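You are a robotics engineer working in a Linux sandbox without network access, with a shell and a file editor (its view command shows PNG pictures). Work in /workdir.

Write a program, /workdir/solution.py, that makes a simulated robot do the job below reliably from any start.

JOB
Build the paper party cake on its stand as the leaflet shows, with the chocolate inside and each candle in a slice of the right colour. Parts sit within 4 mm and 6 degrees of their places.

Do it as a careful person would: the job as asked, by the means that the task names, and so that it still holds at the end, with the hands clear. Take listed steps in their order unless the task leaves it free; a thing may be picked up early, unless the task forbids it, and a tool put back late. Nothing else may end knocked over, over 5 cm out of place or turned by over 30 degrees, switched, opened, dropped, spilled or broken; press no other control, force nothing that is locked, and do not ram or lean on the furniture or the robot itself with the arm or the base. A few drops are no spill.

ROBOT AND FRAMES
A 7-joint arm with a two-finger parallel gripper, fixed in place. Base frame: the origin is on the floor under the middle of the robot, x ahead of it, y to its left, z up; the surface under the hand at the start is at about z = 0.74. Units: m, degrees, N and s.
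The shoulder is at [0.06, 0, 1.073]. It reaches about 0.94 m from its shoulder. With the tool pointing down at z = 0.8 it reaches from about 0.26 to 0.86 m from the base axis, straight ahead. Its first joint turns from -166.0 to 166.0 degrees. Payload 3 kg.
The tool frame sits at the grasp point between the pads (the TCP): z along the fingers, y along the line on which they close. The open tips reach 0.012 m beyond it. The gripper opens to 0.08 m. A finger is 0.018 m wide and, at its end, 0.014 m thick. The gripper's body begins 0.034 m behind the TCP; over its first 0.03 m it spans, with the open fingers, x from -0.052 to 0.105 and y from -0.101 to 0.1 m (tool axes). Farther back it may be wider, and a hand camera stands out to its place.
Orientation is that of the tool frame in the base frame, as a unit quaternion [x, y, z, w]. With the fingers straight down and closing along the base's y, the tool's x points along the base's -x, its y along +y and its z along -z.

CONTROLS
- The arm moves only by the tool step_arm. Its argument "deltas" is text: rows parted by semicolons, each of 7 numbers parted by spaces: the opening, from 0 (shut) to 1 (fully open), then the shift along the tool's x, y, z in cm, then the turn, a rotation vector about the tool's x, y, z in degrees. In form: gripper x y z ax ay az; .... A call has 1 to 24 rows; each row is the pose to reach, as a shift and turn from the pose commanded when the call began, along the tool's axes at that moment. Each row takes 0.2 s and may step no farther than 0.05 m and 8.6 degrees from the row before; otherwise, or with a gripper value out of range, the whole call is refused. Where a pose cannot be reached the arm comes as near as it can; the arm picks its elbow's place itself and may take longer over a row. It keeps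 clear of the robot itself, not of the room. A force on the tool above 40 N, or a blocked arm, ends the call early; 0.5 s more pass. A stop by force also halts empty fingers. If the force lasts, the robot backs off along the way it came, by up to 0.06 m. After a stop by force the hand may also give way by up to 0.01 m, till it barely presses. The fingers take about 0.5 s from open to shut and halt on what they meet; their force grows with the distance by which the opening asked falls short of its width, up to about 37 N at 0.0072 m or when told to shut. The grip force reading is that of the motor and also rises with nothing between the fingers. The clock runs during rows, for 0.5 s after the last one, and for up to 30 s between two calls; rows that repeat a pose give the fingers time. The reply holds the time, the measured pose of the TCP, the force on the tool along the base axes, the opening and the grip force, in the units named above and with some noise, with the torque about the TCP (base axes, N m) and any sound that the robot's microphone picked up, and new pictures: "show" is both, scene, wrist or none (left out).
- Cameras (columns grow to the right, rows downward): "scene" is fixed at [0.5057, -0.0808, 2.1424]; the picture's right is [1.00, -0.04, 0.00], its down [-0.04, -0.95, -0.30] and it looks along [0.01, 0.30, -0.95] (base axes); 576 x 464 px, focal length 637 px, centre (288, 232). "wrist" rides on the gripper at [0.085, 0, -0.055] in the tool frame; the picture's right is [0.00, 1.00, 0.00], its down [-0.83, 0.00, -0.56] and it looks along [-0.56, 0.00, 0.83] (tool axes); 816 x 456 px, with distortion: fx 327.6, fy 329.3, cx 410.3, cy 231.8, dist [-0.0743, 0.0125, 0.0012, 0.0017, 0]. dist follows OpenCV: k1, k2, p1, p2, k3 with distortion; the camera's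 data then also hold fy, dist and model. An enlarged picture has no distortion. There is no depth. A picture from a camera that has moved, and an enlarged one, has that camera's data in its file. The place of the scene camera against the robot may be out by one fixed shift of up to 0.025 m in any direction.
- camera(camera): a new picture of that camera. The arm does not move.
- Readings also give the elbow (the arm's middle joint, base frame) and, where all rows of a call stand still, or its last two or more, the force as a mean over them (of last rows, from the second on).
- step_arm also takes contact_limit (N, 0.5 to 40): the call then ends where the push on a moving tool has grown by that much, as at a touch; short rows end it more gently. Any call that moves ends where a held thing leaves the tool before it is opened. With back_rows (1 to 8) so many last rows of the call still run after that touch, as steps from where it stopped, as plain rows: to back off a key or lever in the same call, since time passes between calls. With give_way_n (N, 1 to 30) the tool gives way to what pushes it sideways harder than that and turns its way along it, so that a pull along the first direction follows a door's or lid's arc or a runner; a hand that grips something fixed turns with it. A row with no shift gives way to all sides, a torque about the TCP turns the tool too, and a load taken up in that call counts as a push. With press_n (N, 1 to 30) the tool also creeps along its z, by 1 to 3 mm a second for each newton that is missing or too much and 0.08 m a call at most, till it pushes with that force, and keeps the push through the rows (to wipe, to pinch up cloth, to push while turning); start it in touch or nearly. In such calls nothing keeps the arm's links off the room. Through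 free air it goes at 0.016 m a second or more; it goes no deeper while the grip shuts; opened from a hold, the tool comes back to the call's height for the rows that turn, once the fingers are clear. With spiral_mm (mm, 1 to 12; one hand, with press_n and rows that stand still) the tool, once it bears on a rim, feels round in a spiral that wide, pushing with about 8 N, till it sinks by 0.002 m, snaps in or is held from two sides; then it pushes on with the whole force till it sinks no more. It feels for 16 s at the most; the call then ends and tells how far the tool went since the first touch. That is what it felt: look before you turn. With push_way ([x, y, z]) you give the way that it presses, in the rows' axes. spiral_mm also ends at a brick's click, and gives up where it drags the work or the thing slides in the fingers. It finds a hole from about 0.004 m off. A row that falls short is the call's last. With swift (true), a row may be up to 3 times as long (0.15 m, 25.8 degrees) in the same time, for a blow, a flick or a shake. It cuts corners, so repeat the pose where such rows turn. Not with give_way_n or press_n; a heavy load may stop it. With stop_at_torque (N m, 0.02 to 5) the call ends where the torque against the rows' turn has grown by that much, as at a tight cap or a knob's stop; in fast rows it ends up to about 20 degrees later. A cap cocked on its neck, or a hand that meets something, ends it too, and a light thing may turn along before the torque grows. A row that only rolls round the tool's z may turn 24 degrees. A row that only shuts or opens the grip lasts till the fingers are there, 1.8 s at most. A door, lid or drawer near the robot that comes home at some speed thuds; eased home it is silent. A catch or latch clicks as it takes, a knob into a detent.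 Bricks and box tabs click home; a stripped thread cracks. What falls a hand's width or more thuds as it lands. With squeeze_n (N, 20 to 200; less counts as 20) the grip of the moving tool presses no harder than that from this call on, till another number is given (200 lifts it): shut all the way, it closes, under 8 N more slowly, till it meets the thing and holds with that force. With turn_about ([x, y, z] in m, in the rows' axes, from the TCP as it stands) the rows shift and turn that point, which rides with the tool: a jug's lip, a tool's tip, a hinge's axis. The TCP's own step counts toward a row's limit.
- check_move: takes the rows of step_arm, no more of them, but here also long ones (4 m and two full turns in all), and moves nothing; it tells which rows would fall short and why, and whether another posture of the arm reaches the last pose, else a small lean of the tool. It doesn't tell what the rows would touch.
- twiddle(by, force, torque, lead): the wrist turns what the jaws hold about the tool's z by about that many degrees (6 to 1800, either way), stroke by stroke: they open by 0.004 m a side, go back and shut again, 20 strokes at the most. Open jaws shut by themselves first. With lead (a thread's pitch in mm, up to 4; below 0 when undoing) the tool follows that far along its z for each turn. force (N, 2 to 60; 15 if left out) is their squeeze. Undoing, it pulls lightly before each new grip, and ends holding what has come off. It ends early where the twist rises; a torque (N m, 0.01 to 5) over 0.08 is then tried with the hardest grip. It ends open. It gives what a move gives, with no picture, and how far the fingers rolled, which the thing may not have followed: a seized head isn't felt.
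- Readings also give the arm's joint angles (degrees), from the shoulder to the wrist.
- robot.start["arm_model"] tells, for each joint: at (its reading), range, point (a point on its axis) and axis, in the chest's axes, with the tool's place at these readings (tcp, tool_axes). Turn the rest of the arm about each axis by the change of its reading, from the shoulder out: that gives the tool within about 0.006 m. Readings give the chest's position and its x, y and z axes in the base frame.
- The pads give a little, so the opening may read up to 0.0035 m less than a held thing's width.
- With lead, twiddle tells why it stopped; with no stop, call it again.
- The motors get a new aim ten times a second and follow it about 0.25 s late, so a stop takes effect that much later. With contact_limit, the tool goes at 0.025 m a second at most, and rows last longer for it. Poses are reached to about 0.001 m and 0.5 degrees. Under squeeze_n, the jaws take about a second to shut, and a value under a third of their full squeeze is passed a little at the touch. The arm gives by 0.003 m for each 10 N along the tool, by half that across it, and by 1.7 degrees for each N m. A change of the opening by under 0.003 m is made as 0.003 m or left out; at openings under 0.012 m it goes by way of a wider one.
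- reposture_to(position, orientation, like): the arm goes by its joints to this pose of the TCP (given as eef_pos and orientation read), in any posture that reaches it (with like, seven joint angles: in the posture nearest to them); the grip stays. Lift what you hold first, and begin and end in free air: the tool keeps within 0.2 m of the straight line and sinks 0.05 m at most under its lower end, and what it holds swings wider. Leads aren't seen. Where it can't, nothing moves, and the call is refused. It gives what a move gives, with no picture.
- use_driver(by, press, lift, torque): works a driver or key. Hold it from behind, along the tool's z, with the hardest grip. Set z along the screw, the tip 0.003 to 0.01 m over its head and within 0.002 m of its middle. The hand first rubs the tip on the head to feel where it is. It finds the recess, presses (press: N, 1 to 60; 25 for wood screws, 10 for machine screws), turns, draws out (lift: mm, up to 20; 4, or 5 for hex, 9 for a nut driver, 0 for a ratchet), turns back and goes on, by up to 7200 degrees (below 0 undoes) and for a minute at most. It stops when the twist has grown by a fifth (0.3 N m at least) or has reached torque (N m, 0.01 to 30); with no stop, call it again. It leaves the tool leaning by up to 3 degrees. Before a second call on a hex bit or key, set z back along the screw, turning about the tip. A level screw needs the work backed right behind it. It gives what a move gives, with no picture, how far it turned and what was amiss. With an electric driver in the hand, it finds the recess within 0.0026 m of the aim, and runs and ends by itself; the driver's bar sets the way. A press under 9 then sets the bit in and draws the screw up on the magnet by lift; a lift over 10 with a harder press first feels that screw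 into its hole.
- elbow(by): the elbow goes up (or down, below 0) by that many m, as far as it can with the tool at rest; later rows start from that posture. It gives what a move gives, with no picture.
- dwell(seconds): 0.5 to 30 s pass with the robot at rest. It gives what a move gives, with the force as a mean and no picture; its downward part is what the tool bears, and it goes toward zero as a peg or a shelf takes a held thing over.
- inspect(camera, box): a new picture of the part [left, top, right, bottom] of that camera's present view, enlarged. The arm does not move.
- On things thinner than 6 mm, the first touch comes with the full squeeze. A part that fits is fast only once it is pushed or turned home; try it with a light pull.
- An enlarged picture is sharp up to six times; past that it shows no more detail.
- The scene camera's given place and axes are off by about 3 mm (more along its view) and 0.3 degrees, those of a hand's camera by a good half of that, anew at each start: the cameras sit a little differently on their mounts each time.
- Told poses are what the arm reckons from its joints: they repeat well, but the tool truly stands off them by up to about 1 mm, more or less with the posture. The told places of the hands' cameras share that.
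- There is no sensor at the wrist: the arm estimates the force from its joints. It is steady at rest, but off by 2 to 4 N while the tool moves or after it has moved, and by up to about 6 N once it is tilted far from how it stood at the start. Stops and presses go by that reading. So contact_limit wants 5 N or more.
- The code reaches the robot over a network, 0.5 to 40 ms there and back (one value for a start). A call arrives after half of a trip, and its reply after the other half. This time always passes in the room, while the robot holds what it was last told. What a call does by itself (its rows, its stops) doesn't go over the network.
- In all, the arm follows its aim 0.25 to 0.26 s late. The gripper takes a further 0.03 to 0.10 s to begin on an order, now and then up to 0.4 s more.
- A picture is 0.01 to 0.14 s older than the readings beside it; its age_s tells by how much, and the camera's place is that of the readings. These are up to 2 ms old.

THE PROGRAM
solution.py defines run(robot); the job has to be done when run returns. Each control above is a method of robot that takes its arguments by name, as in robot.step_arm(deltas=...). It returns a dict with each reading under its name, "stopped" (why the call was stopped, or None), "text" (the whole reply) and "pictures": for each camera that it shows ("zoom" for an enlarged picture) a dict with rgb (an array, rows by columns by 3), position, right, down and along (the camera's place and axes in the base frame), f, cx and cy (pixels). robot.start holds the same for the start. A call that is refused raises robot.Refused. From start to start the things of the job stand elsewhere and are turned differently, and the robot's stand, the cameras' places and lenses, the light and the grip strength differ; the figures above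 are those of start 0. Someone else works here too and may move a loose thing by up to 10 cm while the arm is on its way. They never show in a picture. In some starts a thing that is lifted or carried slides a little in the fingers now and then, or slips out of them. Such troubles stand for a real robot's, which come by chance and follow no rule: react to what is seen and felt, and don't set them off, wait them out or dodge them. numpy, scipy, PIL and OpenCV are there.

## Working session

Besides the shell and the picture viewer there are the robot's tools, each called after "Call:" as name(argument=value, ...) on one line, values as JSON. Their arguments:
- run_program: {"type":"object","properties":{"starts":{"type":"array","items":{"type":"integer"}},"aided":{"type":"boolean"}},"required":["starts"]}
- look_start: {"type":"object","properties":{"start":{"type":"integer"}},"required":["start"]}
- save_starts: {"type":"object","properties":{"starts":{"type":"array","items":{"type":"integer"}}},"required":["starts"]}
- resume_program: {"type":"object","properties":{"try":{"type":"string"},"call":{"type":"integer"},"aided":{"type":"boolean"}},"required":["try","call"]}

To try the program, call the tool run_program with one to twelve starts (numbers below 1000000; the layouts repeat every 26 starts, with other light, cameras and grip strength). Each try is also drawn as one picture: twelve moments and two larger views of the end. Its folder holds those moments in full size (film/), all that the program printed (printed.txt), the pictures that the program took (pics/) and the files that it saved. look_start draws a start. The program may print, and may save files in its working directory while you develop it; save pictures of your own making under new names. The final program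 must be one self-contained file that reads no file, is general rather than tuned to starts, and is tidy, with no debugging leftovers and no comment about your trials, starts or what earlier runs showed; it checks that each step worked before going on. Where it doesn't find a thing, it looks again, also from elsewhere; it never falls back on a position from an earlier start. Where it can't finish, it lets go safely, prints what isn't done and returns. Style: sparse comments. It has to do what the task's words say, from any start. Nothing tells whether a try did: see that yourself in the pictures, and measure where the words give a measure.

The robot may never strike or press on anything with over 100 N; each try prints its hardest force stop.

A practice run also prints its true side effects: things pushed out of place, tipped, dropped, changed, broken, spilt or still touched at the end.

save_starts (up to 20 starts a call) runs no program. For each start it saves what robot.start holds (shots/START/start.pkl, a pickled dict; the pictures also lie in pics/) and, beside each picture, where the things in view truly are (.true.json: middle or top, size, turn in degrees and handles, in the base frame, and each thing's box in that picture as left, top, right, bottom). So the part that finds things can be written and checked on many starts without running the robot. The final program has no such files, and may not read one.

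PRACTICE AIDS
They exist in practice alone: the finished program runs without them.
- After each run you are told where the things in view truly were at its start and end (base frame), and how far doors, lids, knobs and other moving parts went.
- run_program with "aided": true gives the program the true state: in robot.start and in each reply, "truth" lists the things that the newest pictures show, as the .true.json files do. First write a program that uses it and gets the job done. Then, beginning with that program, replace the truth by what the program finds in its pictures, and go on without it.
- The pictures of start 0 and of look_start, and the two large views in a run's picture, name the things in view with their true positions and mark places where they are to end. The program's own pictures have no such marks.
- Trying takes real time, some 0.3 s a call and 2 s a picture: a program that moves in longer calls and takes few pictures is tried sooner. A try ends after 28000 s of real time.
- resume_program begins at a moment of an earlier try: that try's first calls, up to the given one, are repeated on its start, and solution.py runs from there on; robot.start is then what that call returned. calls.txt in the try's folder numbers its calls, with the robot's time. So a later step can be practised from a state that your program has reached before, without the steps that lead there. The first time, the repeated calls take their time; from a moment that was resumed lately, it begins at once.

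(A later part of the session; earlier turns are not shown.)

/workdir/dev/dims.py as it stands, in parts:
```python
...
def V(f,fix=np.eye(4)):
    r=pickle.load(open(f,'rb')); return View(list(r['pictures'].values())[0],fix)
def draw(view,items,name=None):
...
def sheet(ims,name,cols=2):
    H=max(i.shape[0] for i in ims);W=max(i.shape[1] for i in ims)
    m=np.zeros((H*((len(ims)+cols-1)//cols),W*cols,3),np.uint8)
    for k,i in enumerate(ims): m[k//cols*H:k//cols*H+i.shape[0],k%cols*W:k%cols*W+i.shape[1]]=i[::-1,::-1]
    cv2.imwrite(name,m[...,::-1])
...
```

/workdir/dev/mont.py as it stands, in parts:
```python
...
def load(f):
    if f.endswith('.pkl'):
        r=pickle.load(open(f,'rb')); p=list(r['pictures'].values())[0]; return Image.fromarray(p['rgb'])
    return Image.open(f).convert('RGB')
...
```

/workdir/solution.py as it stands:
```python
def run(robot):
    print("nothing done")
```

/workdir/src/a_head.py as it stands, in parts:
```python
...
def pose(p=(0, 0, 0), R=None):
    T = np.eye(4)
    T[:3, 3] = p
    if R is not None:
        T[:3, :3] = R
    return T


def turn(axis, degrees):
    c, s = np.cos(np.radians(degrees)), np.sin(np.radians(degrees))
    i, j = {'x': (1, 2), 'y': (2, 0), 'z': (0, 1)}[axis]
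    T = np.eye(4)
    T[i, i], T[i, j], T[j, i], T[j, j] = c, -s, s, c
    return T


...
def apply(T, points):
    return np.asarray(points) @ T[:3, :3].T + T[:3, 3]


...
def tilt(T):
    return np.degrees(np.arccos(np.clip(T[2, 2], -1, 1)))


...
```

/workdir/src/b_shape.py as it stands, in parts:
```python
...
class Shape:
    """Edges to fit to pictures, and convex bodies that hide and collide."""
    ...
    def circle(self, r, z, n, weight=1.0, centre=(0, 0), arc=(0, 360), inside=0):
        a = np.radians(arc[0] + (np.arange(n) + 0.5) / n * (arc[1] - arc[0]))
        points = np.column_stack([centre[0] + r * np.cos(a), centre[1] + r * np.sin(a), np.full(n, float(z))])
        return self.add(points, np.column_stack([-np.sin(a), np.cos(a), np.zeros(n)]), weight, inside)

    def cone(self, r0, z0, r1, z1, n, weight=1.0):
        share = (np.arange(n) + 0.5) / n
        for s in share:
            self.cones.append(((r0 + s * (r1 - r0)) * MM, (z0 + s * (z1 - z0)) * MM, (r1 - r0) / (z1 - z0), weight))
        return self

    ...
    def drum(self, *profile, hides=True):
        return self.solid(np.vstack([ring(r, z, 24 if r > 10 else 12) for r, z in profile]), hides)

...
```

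```bash
cd /workdir && cat src/c_vision.py && cat dev/dims.py && cat dev/mont.py && cat dev/base.py
```

```text
# ---------------------------------------------------------------- pictures and model fitting

class View:
    """A pinhole picture; T is the camera's pose (x right, y down, z along)."""

    def __init__(self, picture, fix=np.eye(4)):
        axes = np.array([picture['right'], picture['down'], picture['along']], float).T
        u, _, vt = np.linalg.svd(axes)
        self.told = pose(picture['position'], u @ vt)
        self.T = self.told @ fix
        self.f, self.centre = picture['f'], np.array([picture['cx'], picture['cy']]) - 0.5
        rgb = np.ascontiguousarray(picture['rgb'][..., :3], np.uint8)
        self.valid = np.ones(rgb.shape[:2], bool)
        if picture.get('dist') is not None:
            lens = np.array([[self.f, 0, self.centre[0]], [0, picture['fy'], self.centre[1]], [0, 0, 1]])
            self.centre = self.centre + (50, 20)
            ideal = np.array([[self.f, 0, self.centre[0]], [0, self.f, self.centre[1]], [0, 0, 1]])
            size = (rgb.shape[1] + 100, rgb.shape[0] + 40)
            maps = cv2.initUndistortRectifyMap(lens, np.array(picture['dist'], float), None, ideal, size, cv2.CV_32FC1)
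            self.valid = cv2.remap(np.ones(rgb.shape[:2], np.float32), *maps, cv2.INTER_LINEAR) > 0.99
            rgb = cv2.remap(rgb, *maps, cv2.INTER_CUBIC, borderMode=cv2.BORDER_REPLICATE)
        self.rgb = rgb
        self.size = np.array(rgb.shape[1::-1])
        self.blurs = {}
        self.hand = []

    @property
    def eye(self):
        return self.T[:3, 3]

    def project(self, points):
        c = apply(inv(self.T), points)
        return self.f * c[..., :2] / np.maximum(c[..., 2:], 1e-3) + self.centre

    def depth(self, points):
        return (np.asarray(points) - self.eye) @ self.T[:3, 2]

    def at_height(self, pixels, z):
        xy = (np.asarray(pixels, float) - self.centre) / self.f
        rays = np.concatenate([xy, np.ones(xy.shape[:-1] + (1,))], -1) @ self.T[:3, :3].T
        return self.eye + rays * (z - self.eye[2]) / np.minimum(rays[..., 2:], -1e-3)

    def shows(self, pixels, margin=3):
        inside = np.all((pixels >= margin) & (pixels < self.size - 1 - margin), -1)
        u, v = np.moveaxis(np.clip(pixels, 0, self.size - 1).astype(int), -1, 0)
        return inside & self.valid[v, u]

    def sample(self, pixels, blur=1):
        """Colours at an array of pixels (rows by columns by 2), on a scale that lifts dark contrasts."""
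        if blur not in self.blurs:
            self.blurs[blur] = cv2.GaussianBlur(np.sqrt(self.rgb.astype(np.float32) + 20) * 20, (0, 0), 0.8 * blur)
        return cv2.remap(self.blurs[blur], pixels.astype(np.float32), None, cv2.INTER_LINEAR,
                         borderMode=cv2.BORDER_REPLICATE)


def hidden(eye, points, solids):
    """Which points a convex solid, given as (pose, planes), hides from the eye."""
    out = np.zeros(len(points), bool)
    for T, planes in solids:
        normals = planes[:, :3] @ T[:3, :3].T
        start = normals @ (eye - T[:3, 3]) + planes[:, 3]
        rate = (points - eye) @ normals.T
        cross = -start / np.where(np.abs(rate) < 1e-9, 1e-9, rate)
        out |= np.where(rate < 0, cross, 0).max(1) < np.minimum(np.where(rate >= 0, cross, 1).min(1), 1)
    return out


def find_edges(view, shape, T, reach, blockers=()):
    """Looks for the picture's edge across each visible edge point of the shape, within reach (m)."""
    rows = shape.outline(apply(inv(T), view.eye))
    points = apply(T, rows[:, :3])
    pixels = view.project(points)
    tangent = view.project(points + rows[:, 3:6] @ T[:3, :3].T * MM) - pixels
    scale = view.f / np.maximum(view.depth(points), 1e-3)
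    keep = view.shows(pixels) & (np.linalg.norm(tangent, axis=1) > 0.2 * scale * MM) & (view.depth(points) > 0.02)
    keep[keep] = ~hidden(view.eye, points[keep], [*shape.solids_at(T), *view.hand, *blockers])
    if keep.sum() < 6:
        return None
    rows, pixels, tangent = rows[keep], pixels[keep], unit(tangent[keep])
    scale = np.median(scale[keep])
    normal = tangent[:, ::-1] * (1, -1)
    span = max(reach * scale, 2.0)
    blur = 1 if span < 9 else 2 if span < 20 else 3
    steps = np.arange(-int(span / blur * 1.5) - 2, int(span / blur * 1.5) + 3) * blur / 1.5
    lines = pixels[:, None] + steps[None, :, None] * normal[:, None]
    profile = sum(view.sample(lines + k * blur * tangent[:, None], blur) for k in (-2, 0, 2)) / 3
    change = profile[:, 2:] - profile[:, :-2]
    slope = np.linalg.norm(change, axis=2) * (change.sum(2) * rows[:, 7:] >= 0)
    before, middle, after = slope[:, :-2], slope[:, 1:-1], slope[:, 2:]
    peaks = (middle >= before) & (middle > after) & (middle > 4)
    merit = np.where(peaks, np.minimum(middle, 80) ** 0.7 * np.exp(-(steps[2:-2] / span) ** 2 * 1.5), 0)
    best = merit.argmax(1)
    a, b, c = (m[np.arange(len(best)), best] for m in (before, middle, after))
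    offset = steps[2:-2][best] + 0.5 * (a - c) / np.minimum(a - 2 * b + c, -1e-6) * blur / 1.5
    found = merit.max(1) > 0
    offset = np.where(found, offset, 0)
    return dict(local=rows[:, :3], target=pixels + offset[:, None] * normal, normal=normal, offset=offset,
                scale=scale, weight=rows[:, 6], trust=found * np.clip((b - 3) / 12, 0, 1))


def misfits(view, T, edges):
    """Distances (m) of the shape's edge points from the found edges, and how they change with the pose."""
    points = apply(T, edges['local'])
    pixels = view.project(points)
    xy = (pixels - view.centre) / view.f
    n = edges['normal']
    way = np.column_stack([n, -(n * xy).sum(1)]) @ view.T[:3, :3].T
    error = ((pixels - edges['target']) * n).sum(1) * view.depth(points) / view.f
    return error, np.hstack([way, np.cross(points - T[:3, 3], way)])


def fit(shape, views, T, spread, reaches=(3, 2, 1.2, 0.7, 0.5), blockers=(), prior=None):
    """Moves the shape onto the pictures' edges; spread is the prior's (6 values or a matrix), reaches are in mm.

    Returns the pose and the share of its visible edges that the pictures bear out.
    """
    prior = T if prior is None else prior
    spread = np.asarray(spread, float)
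    stiffness = np.diag(spread ** -2) if spread.ndim == 1 else np.linalg.inv(spread)
    for reach in reaches:
        seen = [(v, e) for v in views if (e := find_edges(v, shape, T, reach * MM, blockers))]
        if not seen:
            return T, 0.0
        for _ in range(3):
            H = stiffness.copy()
            g = stiffness @ np.r_[T[:3, 3] - prior[:3, 3], rotvec(T[:3, :3] @ prior[:3, :3].T)]
            for view, edges in seen:
                error, J = misfits(view, T, edges)
                noise = max(0.3 * reach * MM, 0.6 / edges['scale'])
                w = edges['weight'] * edges['trust'] / (noise ** 2 + error ** 2) / 3
                H += J.T @ (J * w[:, None])
                g += J.T @ (w * error)
            step = -np.linalg.solve(H, g)
            T = pose(T[:3, 3] + step[:3], rotmat(step[3:]) @ T[:3, :3])
    return T, support(shape, views, T, blockers)


def support(shape, views, T, blockers=()):
    good = total = 0.0
    for view in views:
        edges = find_edges(view, shape, T, 0.6 * MM, blockers)
        if edges:
            slack = max(0.25 * MM * edges['scale'], 0.9)
            good += (edges['weight'] * edges['trust'] * np.exp(-0.5 * (edges['offset'] / slack) ** 2)).sum()
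            total += edges['weight'].sum()
    return good / max(total, 0.3 * shape.bulk)


import sys,pickle,numpy as np,cv2,time
from scipy.optimize import least_squares
for f in ('a_head','b_shape','c_vision'): exec(open(f'/workdir/src/{f}.py').read())
np.set_printoptions(precision=3,suppress=True,linewidth=200)
Shape.solid_full=Shape.solid
def fast_solid(self,points,hides=True):
    if hides and not FAST[0]: self.solids.append(planes_of(np.array(points,float)*MM,-0.2*MM))
    return self
FAST=[False]; Shape.solid=fast_solid
def V(f,fix=np.eye(4)):
    r=pickle.load(open(f,'rb')); return View(list(r['pictures'].values())[0],fix)
def draw(view,items,name=None):
    im=view.rgb.copy()
    for shape,T in items:
        e=find_edges(view,shape,T,0.6*MM)
        if e is None: continue
        for p,t,o in zip(view.project(apply(T,e['local'])),e['trust'],e['offset']):
            cv2.circle(im,(int(p[0]*16),int(p[1]*16)),20,(0,0,255) if t>0.3 and abs(o)<1.2 else (255,0,0),-1,cv2.LINE_AA,4)
    if name: cv2.imwrite(name,im[...,::-1])
    return im
def stand(R=81,Ri=79,Rw=76.5,zw=3.5,z0=-4,zf=0,rib=5,sh=3,w=1,ra=32,H=6,fine=0):
    s=Shape().circle(R,H,120,inside=1).circle(R,z0,120,.5,inside=1)
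    if fine:
        s.circle(Ri,H,240,.5).circle(Rw,zw,240,.5).circle(Rw,zf,240,.5,arc=(-60,60))
    for k in range(6):
        M=turn('z',60*k)
        for y,z in ((0,rib),(-w,zf),(w,zf))+(((-w,sh),(w,sh)) if fine else ()): s.line(*apply(M,[(ra+2,y,z),(72,y,z)]),.5,(70-ra)/14)
        if fine: s.line(*apply(M,[(ra,-w,zf+.3),(ra,-w,sh)]),1,1)
        s.solid(apply(M,[(x,y,z) for x in (ra,77) for y,z in ((0,rib),(-w,zf-1),(w,zf-1),(-w,sh),(w,sh))]))
    return s.drum((R,z0),(R,zf))
def slice_(R=75.5,r=24,g=1.35,c=53.5,hr=3.7,H=38,s0=16,s1=20):
    a=30-np.degrees(np.arcsin(g/R)); yi=(r*np.sin(np.radians(30))-g)/np.cos(np.radians(30))
    co=[(R*np.cos(np.radians(a))-c,-R*np.sin(np.radians(a))),(r-c,-yi),(r-c,yi),(R*np.cos(np.radians(a))-c,R*np.sin(np.radians(a)))]
    s=Shape(); co=co[::-1]
    for z,w,ins in ((H,1,0),(0,.4,0),(s0,.4,1),(s1,.4,-1)):
        s.circle(R,z,36,w,(-c,0),(-a,a),ins)
        for (p,q),n in zip(zip(co,co[1:]),(24,12,24)): s.line((*p,z),(*q,z),w,np.hypot(p[0]-q[0],p[1]-q[1])/n,ins)
    for p in co: s.line((*p,0),(*p,H),.5,H/19)
    s.circle(hr,H,24,inside=-1)
    arc=[(R*np.cos(t)-c,R*np.sin(t)) for t in np.radians(np.linspace(-a,a,9))]
    return s.solid([(*p,z) for p in arc+co[1:3] for z in (0,H)])
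def box(R=29,Ri=25.9,zi=43,H=44,b0=9.6,b1=16):
    return Shape().circle(R,H,72,inside=1).circle(Ri,zi,72,inside=-1).circle(R,b0,60,.5).circle(R,b1,60,.5).cone(R,b0,R,H,16).drum((R,b0),(R,zi-0.5))
def lid(R=29,z0=5,z1=13,Rt=28,H=14,pr=3.5,pz=22,tr=2,PH=24):
    return Shape().circle(R,z1,72,inside=1).circle(R,z0,72,.5).cone(R,z0,R,z1,4).cone(pr,H,pr,pz,6).circle(pr,H,16,.5).circle(tr,PH,10,.3).cone(pr,pz,tr,PH,2).drum((R,z0),(R,z1),(Rt,H)).drum((pr,H),(pr,pz),(tr,PH))
def top(R=18,hr=3.8,H=24):
    return Shape().circle(R,H,60).circle(hr,H,24,inside=-1).circle(R,0,48,.5).cone(R,0,R,H,12).drum((R,0),(R,H))
def block(W=10.5,H=13,w=3.9):
    s=Shape(); co=[(-1,-1),(1,-1),(1,1),(-1,1)]
    for p,q in zip(co,co[1:]+co[:1]):
        p,q=np.array(p),np.array(q)
        s.line((*p*W,H),(*q*W,H),1,W/6).line((*p*W,0),(*q*W,0),.5,W/6).line((*p*W,0),(*p*W,H),.5,H/6).line((*p*w,H),(*q*w,H),.5,w/2)
    return s.solid(cuboid((-W,W),(-W,W),(0,H)))
def candle(r=3.5,H=52,fr=2.8,fz=56.5,fb=1.2,FH=66,ft=.4):
    return Shape().cone(r,14,r,H,20).circle(r,H,16).cone(fb,H+.5,fr,fz,3).cone(fr,fz,ft,FH,6).drum((r,0),(r,H)).drum((fb,H),(fr,fz),(ft,FH))
def star(r=3.5,zc=48,R=19,ri=8.5,t=4):
    s=Shape().cone(r,14,r,36,12)
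    co=[((ri if k%2 else R)*np.sin(k*np.pi/5),zc+(ri if k%2 else R)*np.cos(k*np.pi/5)) for k in range(10)]
    for k,(p,q) in enumerate(zip(co,co[1:]+co[:1])):
        for y in (-t,t): s.line((p[0],y,p[1]),(q[0],y,q[1]),1,np.hypot(p[0]-q[0],p[1]-q[1])/7)
        s.line((p[0],-t,p[1]),(p[0],t,p[1]),.5,t/2)
        if k%2==0: s.solid([(a[0],y,a[1]) for a in (co[k-1],p,q,(0,zc)) for y in (-t,t)])
    return s.drum((r,0),(r,40))
import inspect as _i
def adjust(items,views,fix,free_fix,reaches=(3,2,1.2,.8,.5,.5),perview=0.0003):
    """items: list of dict(f,free,T,views idx); optimises dims, poses, camera fix, per-view shifts"""
    for it in items: it.setdefault('d',{k:v.default for k,v in _i.signature(it['f']).parameters.items()})
    sh=np.zeros((len(views),3))
    for reach in reaches:
        for k,v in enumerate(views): v.T=shifted(v.told@fix,sh[k])
        obs=[]
        for n,it in enumerate(items):
            FAST[0]=False; s=it['f'](**it['d'])
            for k in it['v']:
                v=views[k]; e=find_edges(v,s,it['T'],reach*MM,[b for m,o in enumerate(items) if m!=n for b in o['f'](**o['d']).solids_at(o['T'])])
                if e is None: continue
                loc=s.outline(apply(inv(it['T']),v.eye))[:,:3]
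                idx=[np.argmin(np.abs(loc-p).sum(1)) for p in e['local']]
                obs.append((n,k,e,idx,apply(inv(it['T']),v.eye),len(loc)))
        FAST[0]=True
        def unpack(x):
            F=fix@pose(x[:3]*MM,rotmat(x[3:6]*.01)); i=6; out=[]
            for it in items:
                T=pose(it['T'][:3,3]+x[i:i+3]*MM,rotmat([0,0,x[i+3]*.01])@it['T'][:3,:3]); i+=4
                d=dict(it['d'])
                for k in it['free']: d[k]+=x[i]; i+=1
                out.append((T,d))
            return F,out,sh+x[i:].reshape(-1,3)*MM
        N=6+sum(4+len(it['free']) for it in items)+3*len(views)
        def res(x):
            F,out,S=unpack(x); r=[x[:6]*(0.1 if free_fix else 1000),x*0.01,S.ravel()/perview*.3]
            shapes=[it['f'](**d) for it,(T,d) in zip(items,out)]
            for n,k,e,idx,eye,L in obs:
                v=views[k]; v.T=shifted(v.told@F,S[k])
                loc=shapes[n].outline(eye)[:,:3]
                if len(loc)!=L: r.append(np.zeros(len(idx))); continue
                r.append(misfits(v,out[n][0],dict(e,local=loc[idx]))[0]/MM*np.sqrt(e['weight']*e['trust']))
            return np.concatenate(r)
        x=least_squares(res,np.zeros(N),loss='cauchy',f_scale=max(.25*reach,.12),max_nfev=5).x
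        fix,out,sh=unpack(x)
        for it,(T,d) in zip(items,out): it['T'],it['d']=T,d
    FAST[0]=False
    for k,v in enumerate(views): v.T=shifted(v.told@fix,sh[k])
    print('fix',fix[:3,3]/MM,np.degrees(rotvec(fix))); print(np.round(sh.T/MM,2))
    for it in items: print(it['f'].__name__,it['T'][:3,3]/MM,round(heading(it['T'][:3,0]),2),{k:round(float(v),2) for k,v in it['d'].items()},[round(float(support(it['f'](**it['d']),[views[k]],it['T'])),2) for k in it['v']])
    return fix
def sheet(ims,name,cols=2):
    H=max(i.shape[0] for i in ims);W=max(i.shape[1] for i in ims)
    m=np.zeros((H*((len(ims)+cols-1)//cols),W*cols,3),np.uint8)
    for k,i in enumerate(ims): m[k//cols*H:k//cols*H+i.shape[0],k%cols*W:k%cols*W+i.shape[1]]=i[::-1,::-1]
    cv2.imwrite(name,m[...,::-1])
if __name__=='__main__':
    D='/workdir/runs/009_start0/'; E='/workdir/runs/004_start0/'
    fix=np.load('/tmp/fix.npy')
    names=['sl0','sl1','sl2','box0','box1','box2','lid0','lid1','lid2','top0','top1']
    views=[V(D+n+'.pkl') for n in names]+[V(E+n+'.pkl') for n in ('slice','slice2','box','box2','lid','lid2','top','top2')]+[V(D+'st%d.pkl'%k) for k in range(8)]
    items=[dict(f=slice_,free=[],T=pose([.3496,.3484,.7502])@turn('z',-114.7),v=[0,1,2,11,12]),
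       dict(f=box,free=[],T=pose([.4467,.2373,.750]),v=[3,4,5,13,14]),dict(f=lid,free=[],T=pose([.564,.103,.750]),v=[6,7,8,15,16]),dict(f=top,free=[],T=pose([.6195,.1775,.750]),v=[9,10,17,18]),
       dict(f=stand,free=[],T=pose([.5174,.4027,.7865])@turn('z',-45),v=range(19,27))]
    fix=adjust(items,views,fix,True,reaches=(2,1.5))
    for it,fr in zip(items,(['R','r','g','c','hr','s0','s1'],['Ri','zi','b0','b1'],['z0','z1','H','pr','pz','tr'],['hr','H'],['R','z0'])): it['free']=fr
    fix=adjust(items,views,fix,True,reaches=(1.2,.8,.5))
    np.save('/tmp/fix2.npy',fix)
    ims=[draw(views[k],[(it['f'](**it['d']),it['T']) for it in items]) for k in (6,9)]
    views=[V(D+'rim%d.pkl'%k) for k in range(3)]+[V(D+'st%d.pkl'%k) for k in (2,3)]
    it=items[-1]; it['d']['fine']=1; it['v']=range(5); it['free']=['Ri','Rw','zw','zf','rib','sh','w']
    adjust([it],views,fix,False,reaches=(1,.8,.5,.4))
    ims+=[draw(views[k],[(it['f'](**it['d']),it['T'])]) for k in (0,1,2)]
    views=[V(D+n+'.pkl') for n in ('star0','star1','cand0','c0','c3')]+[V(E+'star.pkl'),V(E+'cand.pkl')]
    A=pose([.7335,.1725,.750])@turn('z',-45); B=pose([.6205,.3005,.750])@turn('z',-45)
    items=[dict(f=block,free=['W','H','w'],T=A,v=[0,1,5]),dict(f=star,free=['r','zc','R','ri','t'],T=A,v=[0,1,5]),dict(f=block,free=['W','H','w'],T=B,v=[2,3,4,6]),dict(f=candle,free=['r','H','fr','fz','fb'],T=B,v=[2,3,4,6])]
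    adjust(items,views,fix,False,reaches=(2,1.5,1,.8,.5,.4))
    ims+=[draw(views[k],[(it['f'](**it['d']),it['T']) for it in items]) for k in (0,1,2)]
    sheet(ims,'/tmp/m0.png')
import sys,pickle,numpy as np
from PIL import Image, ImageDraw
def load(f):
    if f.endswith('.pkl'):
        r=pickle.load(open(f,'rb')); p=list(r['pictures'].values())[0]; return Image.fromarray(p['rgb'])
    return Image.open(f).convert('RGB')
if __name__=='__main__':
    out,cols,scale,rot=sys.argv[1],int(sys.argv[2]),float(sys.argv[3]),int(sys.argv[4]); fs=sys.argv[5:]
    ims=[load(f).rotate(rot) for f in fs]
    ims=[i.resize((int(i.width*scale),int(i.height*scale)),Image.LANCZOS) for i in ims]
    W=max(i.width for i in ims);H=max(i.height for i in ims)
    m=Image.new('RGB',(W*cols,H*((len(ims)+cols-1)//cols)))
    for k,i in enumerate(ims):
        ImageDraw.Draw(i).text((3,3),fs[k][-28:],fill=(255,255,0)); m.paste(i,((k%cols)*W,(k//cols)*H))
    m.save(out)
import numpy as np, cv2, pickle, time
from scipy.spatial.transform import Rotation as Rot

def down(yaw_deg, tilt=0.0):
    """tool x points to heading yaw_deg+180; camera looks toward heading yaw_deg"""
    return Rot.from_euler('z', yaw_deg, degrees=True) * Rot.from_quat([0,1,0,0]) * Rot.from_euler('y', tilt, degrees=True)

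class Arm:
    def __init__(s, robot):
        s.r = robot; s.last = robot.start; s.g = 1.0; s.n=0
    @property
    def p(s): return np.array(s.last['eef_pos'])
    @property
    def R(s): return Rot.from_quat(s.last['orientation'])
    def go(s, p, R=None, g=None, step=0.04, hold=1, **kw):
        if g is not None: s.g = g
        R = s.R if R is None else R
        while True:
            d = s.R.inv().apply(np.array(p)-s.p); rv = (s.R.inv()*R).as_rotvec(degrees=True)
            n = int(max(1, np.ceil(np.linalg.norm(d)/step), np.ceil(np.linalg.norm(rv)/8)))
            ks = [min(1,(k+1)/n) for k in range(n+hold)][:24]
            rows = ';'.join('%.4f '%s.g + ' '.join('%.4f'%v for v in [*(d*100*k), *(rv*k)]) for k in ks)
            s.last = s.r.step_arm(deltas=rows, **kw)
            if ks[-1]==1 or s.last['stopped']: return s.last
    def shot(s, name, cam='wrist', box=None):
        r = s.r.camera(camera=cam) if box is None else s.r.inspect(camera=cam, box=box)
        pic = r['pictures'][cam if box is None else 'zoom']
        pickle.dump(r, open(name+'.pkl','wb'))
        return pic

def project(pic, P):
    d = np.array(P,float) - pic['position']
    x = d@pic['right']/(d@pic['along']); y = d@pic['down']/(d@pic['along'])
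    if pic.get('dist') is not None:
        k1,k2,p1,p2,k3 = pic['dist']; r2=x*x+y*y; k=1+k1*r2+k2*r2*r2+k3*r2**3
        x,y = x*k+2*p1*x*y+p2*(r2+2*x*x), y*k+p1*(r2+2*y*y)+2*p2*x*y
    return np.stack([pic['f']*x+pic['cx'], pic.get('fy',pic['f'])*y+pic['cy']],-1)

def zoom_at(a, name, P, half):
    w = a.r.start['pictures']['wrist']
    R=a.R
    al=R.apply([-0.5634,0,0.8261]); dn=R.apply([-0.8261,0,-0.5634])
    pic=dict(w, position=a.p+R.apply([0.085,0,-0.055]), right=R.apply([0,1,0]), down=dn, along=al)
    u,v=project(pic,P); h=half*w['f']/((np.array(P)-pic['position'])@al)
    box=[int(max(0,u-h*816/456)),int(max(0,v-h)),int(min(816,u+h*816/456)),int(min(456,v+h))]
    return a.shot(name,box=box)

def look_pose(P, heading, elev, dist):
    """camera looks at P along heading, elev degrees below horizontal"""
    R = down(heading, elev-55.7)
    al = R.apply([-0.5634,0,0.8261])
    return np.array(P)-al*dist-R.apply([0.085,0,-0.055]), R
```

```bash
cd /workdir && cp solution.py dev/old_explore.py && printf 'def run(robot):\n    print("nothing done")\n' > solution.py && python3 - <<'E'
import pickle,numpy as np
s=pickle.load(open('shots/0/start.pkl','rb'))
for k,v in s.items():
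    if k=='pictures':
        for c,p in v.items(): print(c,{a:(b if a!='rgb' else b.shape) for a,b in p.items()})
    else: print(k,v)
E
cat shots/0/pics/000_scene.true.json | head -c 3000; ls runs/009_start0 runs/007_start0 runs/004_start0
```

```text
stopped None
text clock: 0.0
eef_pos: [0.4334, 0.2191, 1.0329]
orientation: [0.0, 1.0, 0.0, 0.001]
force: [0.0, 0.0, 0.0]
wrist_torque: [0.0, 0.0, 0.0]
opening: 0.0799
grip_force: 0.1
joint angles: [29.0, -17.2, 1.4, 143.2, 0.4, 53.9, 30.1]
elbow: [0.0461, -0.0049, 1.3989]
chest position: [-0.0001, -0.0001, 1.073]
chest axes: [[1.0, 0.0, 0.0], [0.0, 1.0, 0.0], [0.0, 0.0, 1.0]]
clock 0.0
eef_pos [0.4334, 0.2191, 1.0329]
orientation [0.0, 1.0, 0.0, 0.001]
force [0.0, 0.0, 0.0]
wrist_torque [0.0, 0.0, 0.0]
opening 0.0799
grip_force 0.1
joint angles [29.0, -17.2, 1.4, 143.2, 0.4, 53.9, 30.1]
elbow [0.0461, -0.0049, 1.3989]
chest position [-0.0001, -0.0001, 1.073]
chest axes [[1.0, 0.0, 0.0], [0.0, 1.0, 0.0], [0.0, 0.0, 1.0]]
scene {'position': array([ 0.5057, -0.0808,  2.1424]), 'right': array([ 0.9993, -0.0381,  0.    ]), 'down': array([-0.0363, -0.9517, -0.3048]), 'along': array([ 0.0116,  0.3045, -0.9524]), 'f': 637.4, 'cx': 288.0, 'cy': 232.0, 'age_s': 0.066, 'rgb': (464, 576, 3)}
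wrist {'position': array([0.3486, 0.219 , 1.0884]), 'right': array([-0.0012,  1.    , -0.0013]), 'down': array([0.8261, 0.0018, 0.5634]), 'along': array([ 5.634e-01, -4.000e-04, -8.261e-01]), 'f': 327.6, 'cx': 410.3, 'cy': 231.8, 'fy': 329.3, 'dist': array([-0.0743,  0.0125,  0.0012,  0.0017,  0.    ]), 'model': 'radial', 'age_s': 0.023, 'rgb': (456, 816, 3)}
arm_model {'at': [29.0, -17.16, 1.41, 143.21, 0.43, 53.88, 30.12], 'range': [[-164.0, 164.0], [-99.0, 99.0], [-164.0, 164.0], [6.0, 174.0], [-164.0, 164.0], [-33.0, 179.0], [-209.0, 119.0]], 'point': [[0.06, 0.0, 0.0], [0.06, 0.0, 0.0], [-0.0215, -0.0452, 0.3019], [0.0464, -0.0052, 0.3263], [0.3568, 0.1752, 0.1669], [0.3568, 0.1752, 0.1669], [0.4331, 0.2193, 0.06]], 'axis': [[0.0, 0.0, 1.0], [-0.4848, 0.8746, 0.0], [-0.258, -0.143, 0.9555], [-0.5053, 0.8629, -0.0073], [0.6998, 0.4048, -0.5886], [-0.5015, 0.8652, -0.0012], [0.0016, -0.0005, -1.0]], 'slides': [False, False, False, False, False, False, False], 'tcp': [0.4332, 0.2192, -0.04], 'tool_axes': [[-1.0, 0.0004, -0.0016], [0.0004, 1.0, -0.0005], [0.0016, -0.0005, -1.0]]}
{"time_s": 0.0, "things": [{"name": "cake slice box", "centre": [0.452, 0.551, 0.768], "size": [0.073, 0.052, 0.038], "yaw": -45.0, "tilt": 0, "foot_top_z": [0.749, 0.787], "box": [243, 145, 271, 177]}, {"name": "paper candle", "centre": [0.658, 0.339, 0.782], "size": [0.007, 0.007, 0.066], "yaw": -45.0, "tilt": 0, "foot_top_z": [0.749, 0.815]}, {"name": "cake slice box", "centre": [0.35, 0.352, 0.768], "size": [0.073, 0.052, 0.038], "yaw": -25.0, "tilt": 0, "foot_top_z": [0.749, 0.787]}, {"name": "paper candle", "centre": [0.689, 0.308, 0.782], "size": [0.007, 0.007, 0.066], "yaw": -45.0, "tilt": 0, "foot_top_z": [0.749, 0.815]}, {"name": "cake slice box", "centre": [0.186, 0.607, 0.768], "size":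 [0.073, 0.052, 0.038], "yaw": 160.0, "tilt": 0, "foot_top_z": [0.749, 0.787], "box": [134, 127, 165, 155]}, {"name": "paper candle", "centre": [0.651, 0.269, 0.782], "size": [0.007, 0.007, 0.066], "yaw": -45.0, "tilt": 0, "foot_top_z": [0.749, 0.815]}, {"name": "cake slice box", "centre": [0.392, 0.491, 0.768], "size": [0.073, 0.052, 0.038], "yaw": -45.0, "tilt": 0, "foot_top_z": [0.749, 0.787], "box": [217, 170, 246, 194]}, {"name": "paper candle", "centre": [0.721, 0.276, 0.782], "size": [0.007, 0.007, 0.066], "yaw": -45.0, "tilt": 0, "foot_top_z": [0.749, 0.815]}, {"name": "cake slice box", "centre": [0.287, 0.538, 0.768], "size": [0.073, 0.052, 0.038], "yaw": -139.0, "tilt": 0, "foot_top_z": [0.749, 0.787], "box": [172, 148, 202, 180]}, {"name": "paper candle", "centre": [0.619, 0.301, 0.782], "size": [0.007, 0.007, 0.066], "yaw": -45.0, "tilt": 0, "foot_top_z": [0.749, 0.815]}, {"name": "cake slice box", "centre": [0.362, 0.612, 0.768], "size": [0.073, 0.052, 0.038], "yaw": -79.0, "tilt": 0, "foot_top_z": [0.749, 0.787], "box": [209, 121, 234, 155]}, {"name": "paper candle", "centre": [0.682, 0.237, 0.782], "size": [0.007, 0.007, 0.066], "yaw": -45.0, "tilt": 0, "foot_top_z": [0.749, 0.815]}, {"name": "round tier box", "centre": [0.445, 0.238, 0.771], "size": [0.058, 0.058, 0.044], "yaw": 75.0, "tilt": 0, "foot_top_z": [0.749, 0.793], "box": [260, 275, 273, 303]}, {"name": "foil-wrapped chocolate", "centre": [0.862, 0.181, 0.754], "size": [0.028, 0.028, 0.019], "yaw": 7.0, "tilt": 27, "foot_top_z": [0.736, 0.771], "box": [442, 303, 456, 316]}, {"name": "round tier lid", "centre": [0.563, 0.103, 0.761], "size": [0.058, 0.058, 0.024], "yaw": -33.0, "tilt": 0, "foot_top_z": [0.749, 0.773], "box": [302, 336, 329, 363]}, {"name": "small top tier", "centre": [0.618, 0.178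, 0.761], "size": [0.036, 0.036, 0.024], "yaw": -128.0, "tilt": 0, "foot_top_z": [0.749, 0.773], "box": [331, 305, 348, 323]}]}runs/004_start0:
a.pkl
box.pkl
box2.pkl
calls.txt
cand.pkl
choc.pkl
film
film.png
lid.pkl
lid2.pkl
pics
printed.txt
slice.pkl
slice2.pkl
solution.py
stand.pkl
stand2.pkl
star.pkl
top.pkl
top2.pkl

runs/007_start0:
c0.pkl
c1.pkl
c2.pkl
c3.pkl
c4.pkl
c5.pkl
calls.txt
film
film.png
g0.pkl
g1.pkl
g2.pkl
l0.pkl
l1.pkl
l2.pkl
l3.pkl
l4.pkl
l5.pkl
pics
printed.txt
solution.py

runs/009_start0:
box0.pkl
box1.pkl
box2.pkl
c0.pkl
c1.pkl
c2.pkl
c3.pkl
c4.pkl
c5.pkl
calls.txt
cand0.pkl
cand1.pkl
cand2.pkl
film
film.png
lid0.pkl
lid1.pkl
lid2.pkl
pics
printed.txt
rim0.pkl
rim1.pkl
rim2.pkl
sl0.pkl
sl1.pkl
sl2.pkl
solution.py
st0.pkl
st1.pkl
st2.pkl
st3.pkl
st4.pkl
st5.pkl
st6.pkl
st7.pkl
star0.pkl
star1.pkl
star2.pkl
top0.pkl
top1.pkl
top2.pkl
```

View /workdir/start0/pics/000_scene.png

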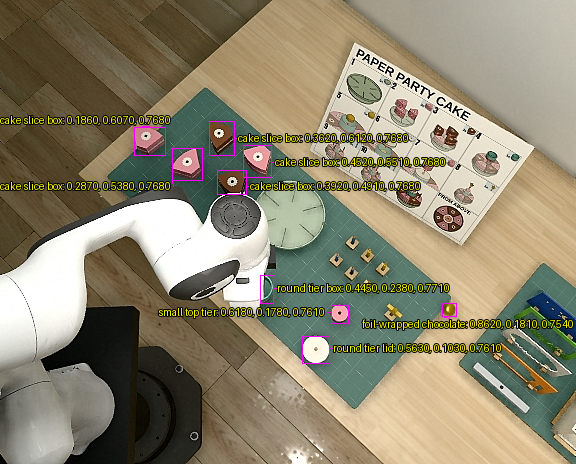

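View /workdir/start0/pics/000_wrist.png

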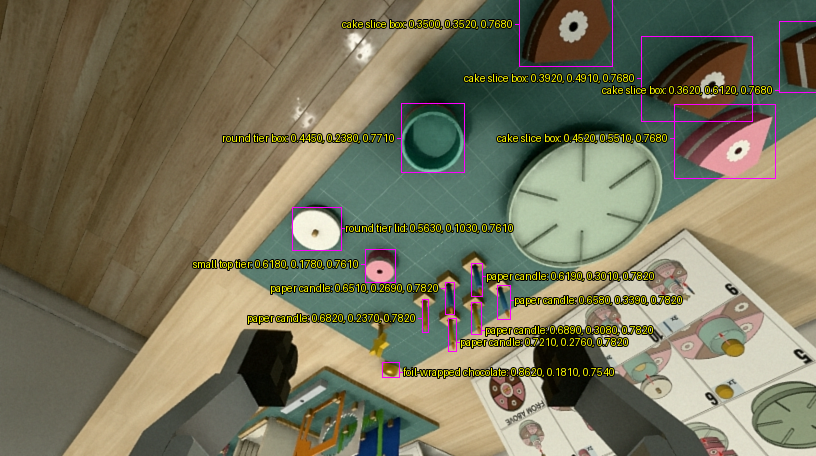

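```bash
cd /workdir && python3 dev/mont.py /tmp/m0.png 2 1.0 180 runs/007_start0/l{0,1,2,3,4,5}.pkl && python3 - <<'E'
import cv2,glob
ims=[cv2.imread(f'/workdir/shots/{k}/pics/000_scene.png') for k in range(26)]
import numpy as np
rows=[np.hstack([cv2.resize(i,(432,348),interpolation=cv2.INTER_AREA) for i in ims[r*4:r*4+4]]) for r in range(3)]
cv2.imwrite('/tmp/m1.png',np.vstack(rows))
E
```

```text
(no output)
```

View /tmp/m0.png

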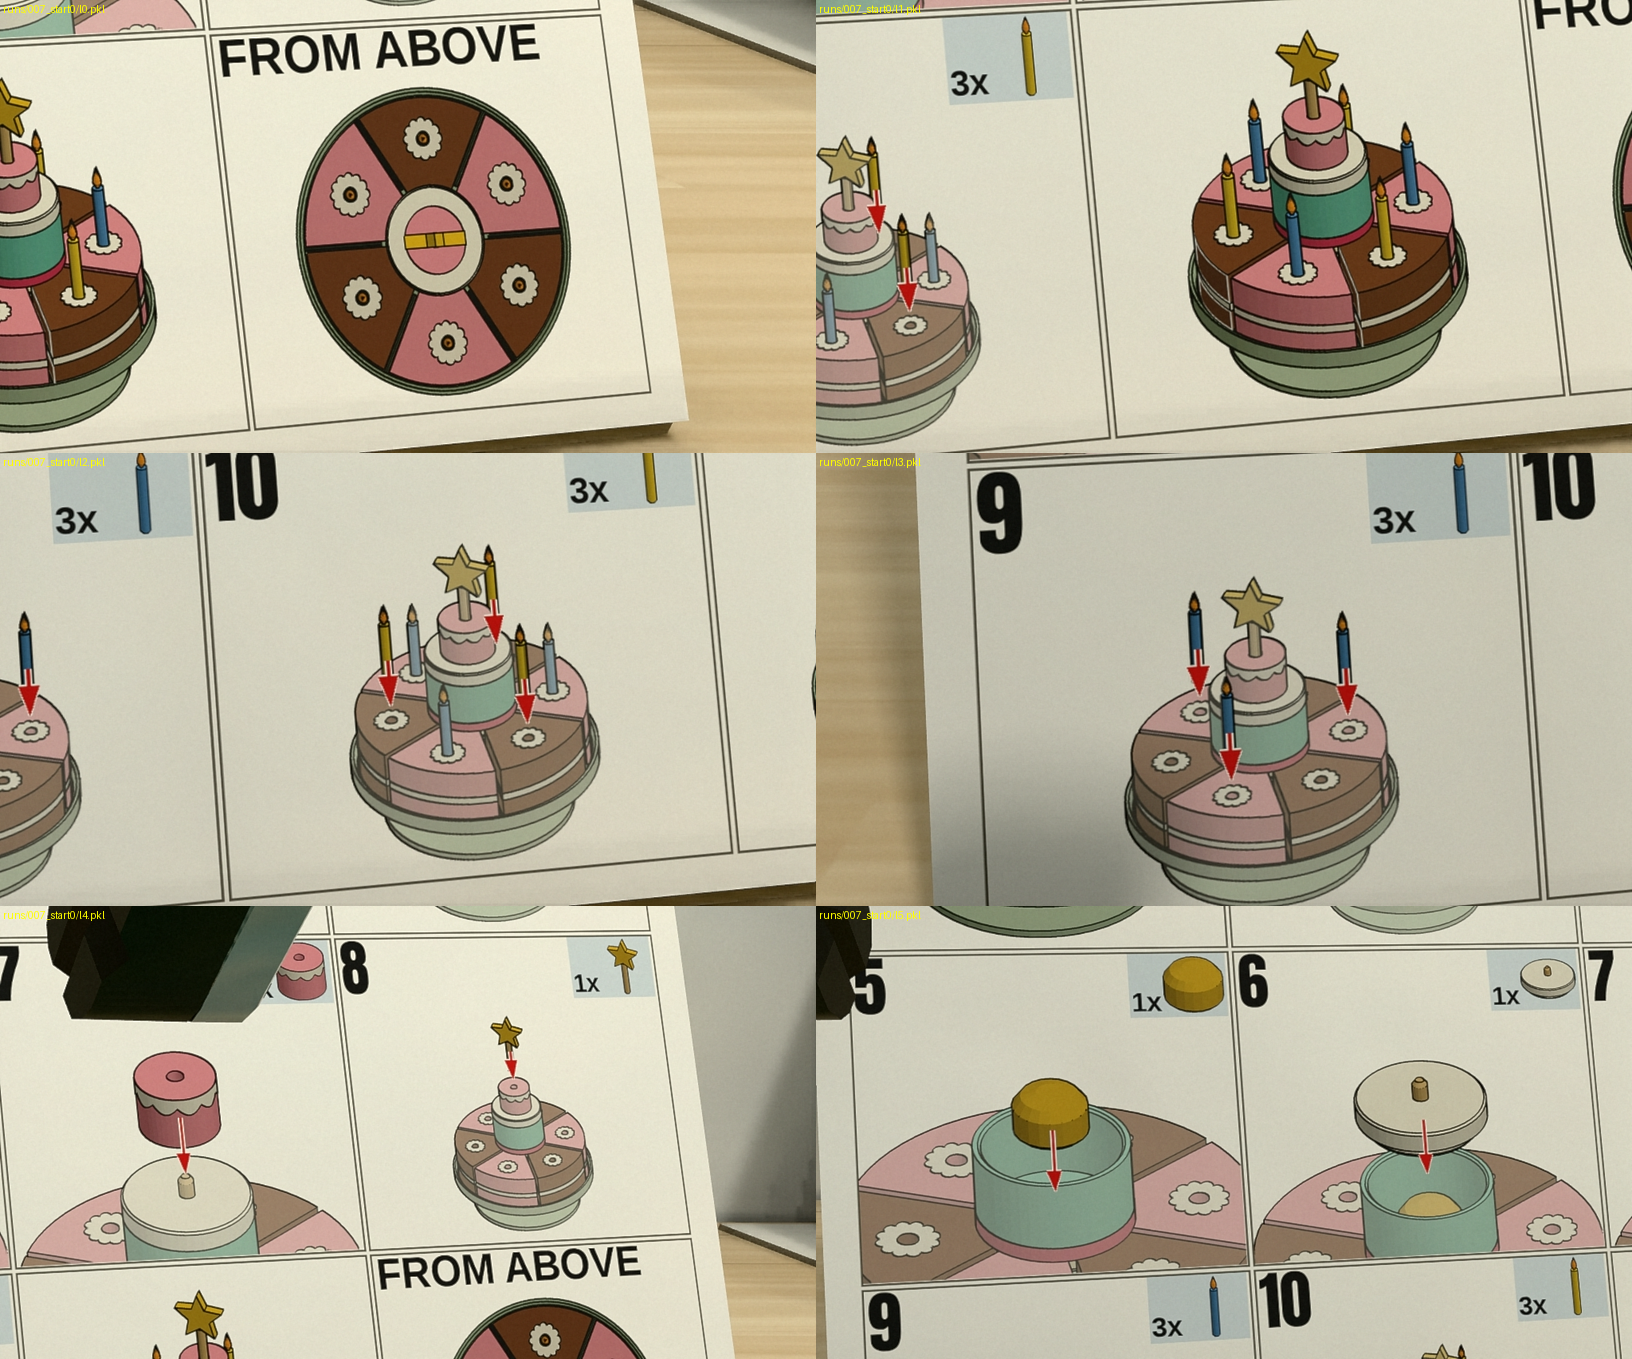

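```bash
cd /workdir && python3 dev/mont.py /tmp/m0.png 3 0.66 180 runs/004_start0/choc.pkl runs/007_start0/{g0,g1,g2,c0,c3}.pkl runs/006_start17/h{0,1,2}.pkl; ls runs/006_start17 runs/008_start0; python3 - <<'E'
import json
for k in range(26):
    t=json.load(open(f'/workdir/shots/{k}/pics/000_scene.true.json'))['things']
    print(k,[x['foot_top_z'][0] for x in t if x['name']=='paper candle'][:2],[ (x['name'],x['centre'],x['size'],x['yaw']) for x in t if x['name'] in('cake stand','cake project board')])
E
```

```text
runs/006_start17:
calls.txt
film
film.png
h0.pkl
h0f.pkl
h1.pkl
h1f.pkl
h2.pkl
h2f.pkl
h3.pkl
h3f.pkl
h4.pkl
h4f.pkl
l0.pkl
l1.pkl
l10.pkl
l11.pkl
l2.pkl
l3.pkl
l4.pkl
l5.pkl
l6.pkl
l7.pkl
l8.pkl
l9.pkl
leaf.pkl
pics
printed.txt
solution.py

runs/008_start0:
calls.txt
film
film.png
pics
printed.txt
solution.py
0 [0.749, 0.749] []
1 [0.749, 0.749] []
2 [0.749, 0.749] []
3 [0.749, 0.749] []
4 [0.749, 0.749] []
5 [0.749, 0.749] []
6 [0.749, 0.749] []
7 [0.749, 0.749] []
8 [0.749, 0.749] []
9 [0.749, 0.749] []
10 [0.749, 0.749] []
11 [0.749, 0.749] []
12 [0.749, 0.749] []
13 [0.749, 0.749] []
14 [0.749, 0.749] []
15 [0.749, 0.749] []
16 [0.749, 0.749] []
17 [0.749, 0.749] []
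18 [0.749, 0.749] []
19 [0.749, 0.749] []
20 [0.749, 0.749] []
21 [0.749, 0.749] []
22 [0.749, 0.749] []
23 [0.749, 0.749] []
24 [0.749, 0.749] []
25 [0.749, 0.749] []
```

View /tmp/m0.png

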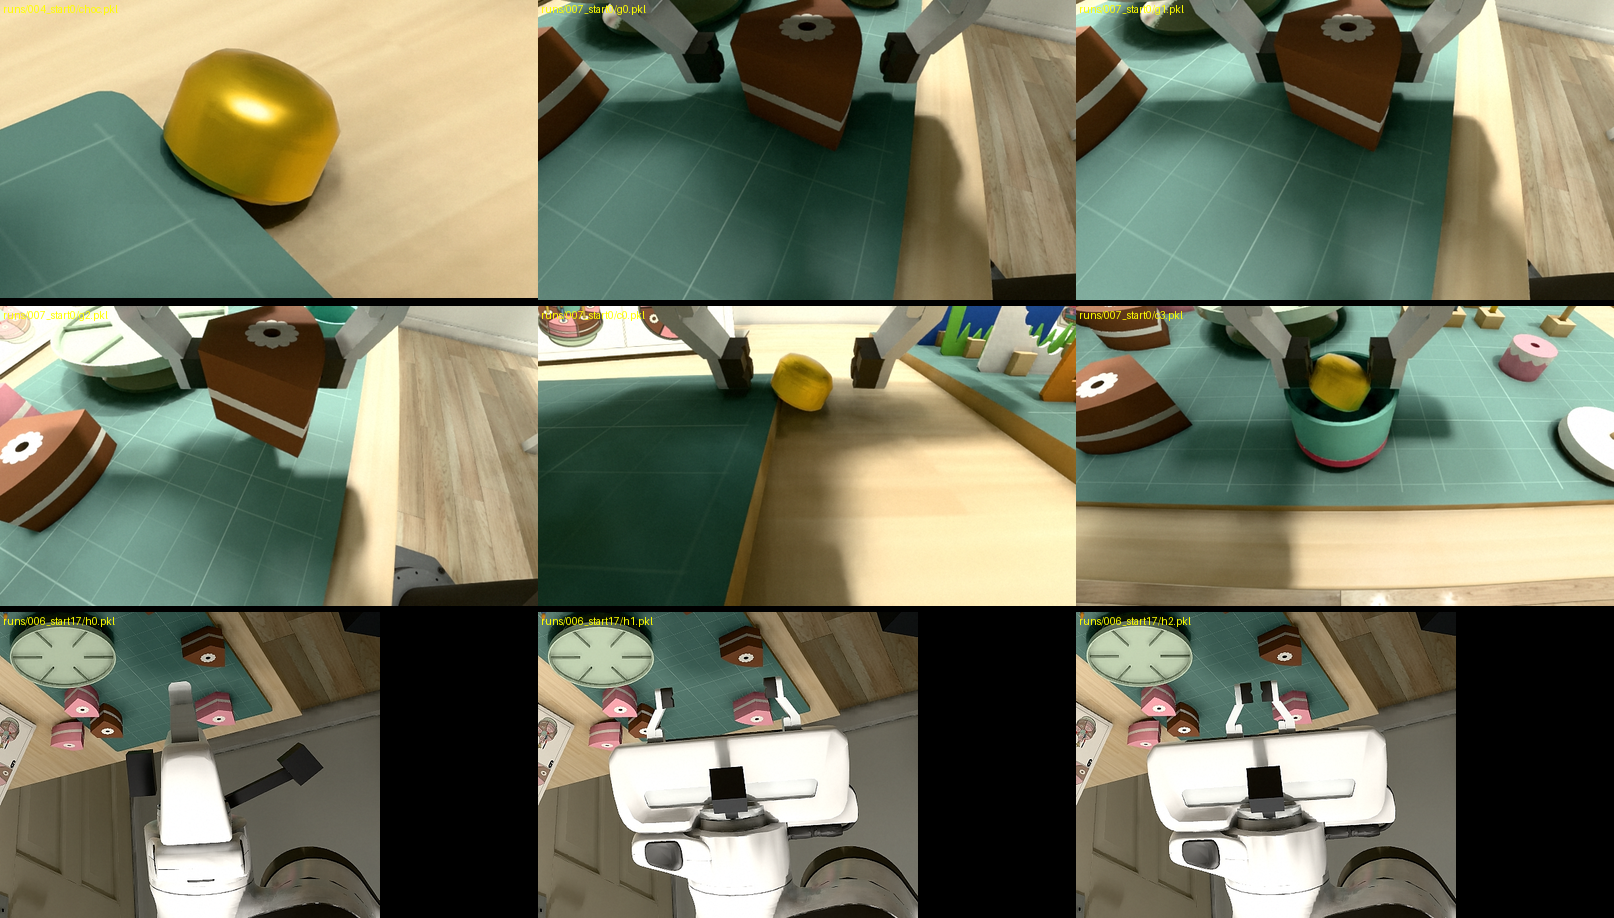

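```bash
cd /workdir && export OMP_NUM_THREADS=1 && cat > /tmp/t1.py <<'E'
import sys; sys.path.insert(0,'/workdir/dev')
from dims import *
fix=np.load('/tmp/fix2.npy')
def choc(r0=12.5,z1=2,z2=13,r3=10.5,z3=17,r4=5,H=19,R=14):
    pr=[(r0,0),(R,z1),(R,z2),(r3,z3),(r4,H)]
    s=Shape()
    for (a,b),n in zip(zip(pr,pr[1:]),(2,10,4,3)): s.cone(*a,*b,n)
    for r,z in pr: s.circle(r,z,40)
    return s.drum(*pr)
v=V('/workdir/runs/004_start0/choc.pkl',fix)
best=[]
for hd in range(0,360,30):
    T=pose([.862,.181,.754])@turn('z',hd)@turn('y',27)@pose([0,0,-.0095])
    T,s=fit(choc(),[v],T,[.003]*3+[.2]*3)
    best.append((s,hd,T))
s,hd,T=max(best,key=lambda b:b[0]); print(s,hd,tilt(T),apply(T,[0,0,.0095]))
im=draw(v,[(choc(),T)])
# radial profile picture: project lines of r,z grid in plane facing the camera
eye=apply(inv(T),v.eye); print('eye',eye, np.degrees(np.arctan2(eye[2],np.hypot(*eye[:2]))))
sheet([cv2.resize(im[40:330,280:640],None,fx=2.5,fy=2.5,interpolation=cv2.INTER_CUBIC)],'/tmp/m0.png',1)
E
python3 /tmp/t1.py; python3 dev/mont.py /tmp/m1.png 3 0.66 0 runs/006_start17/leaf.pkl runs/006_start17/l{0,3,8,11}.pkl runs/006_start17/h0f.pkl
```

```text
0.5104821687379332 330 25.006214211883773 [0.862 0.18  0.756]
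eye [-0.215 -0.105  0.115] 25.628261306243147
```

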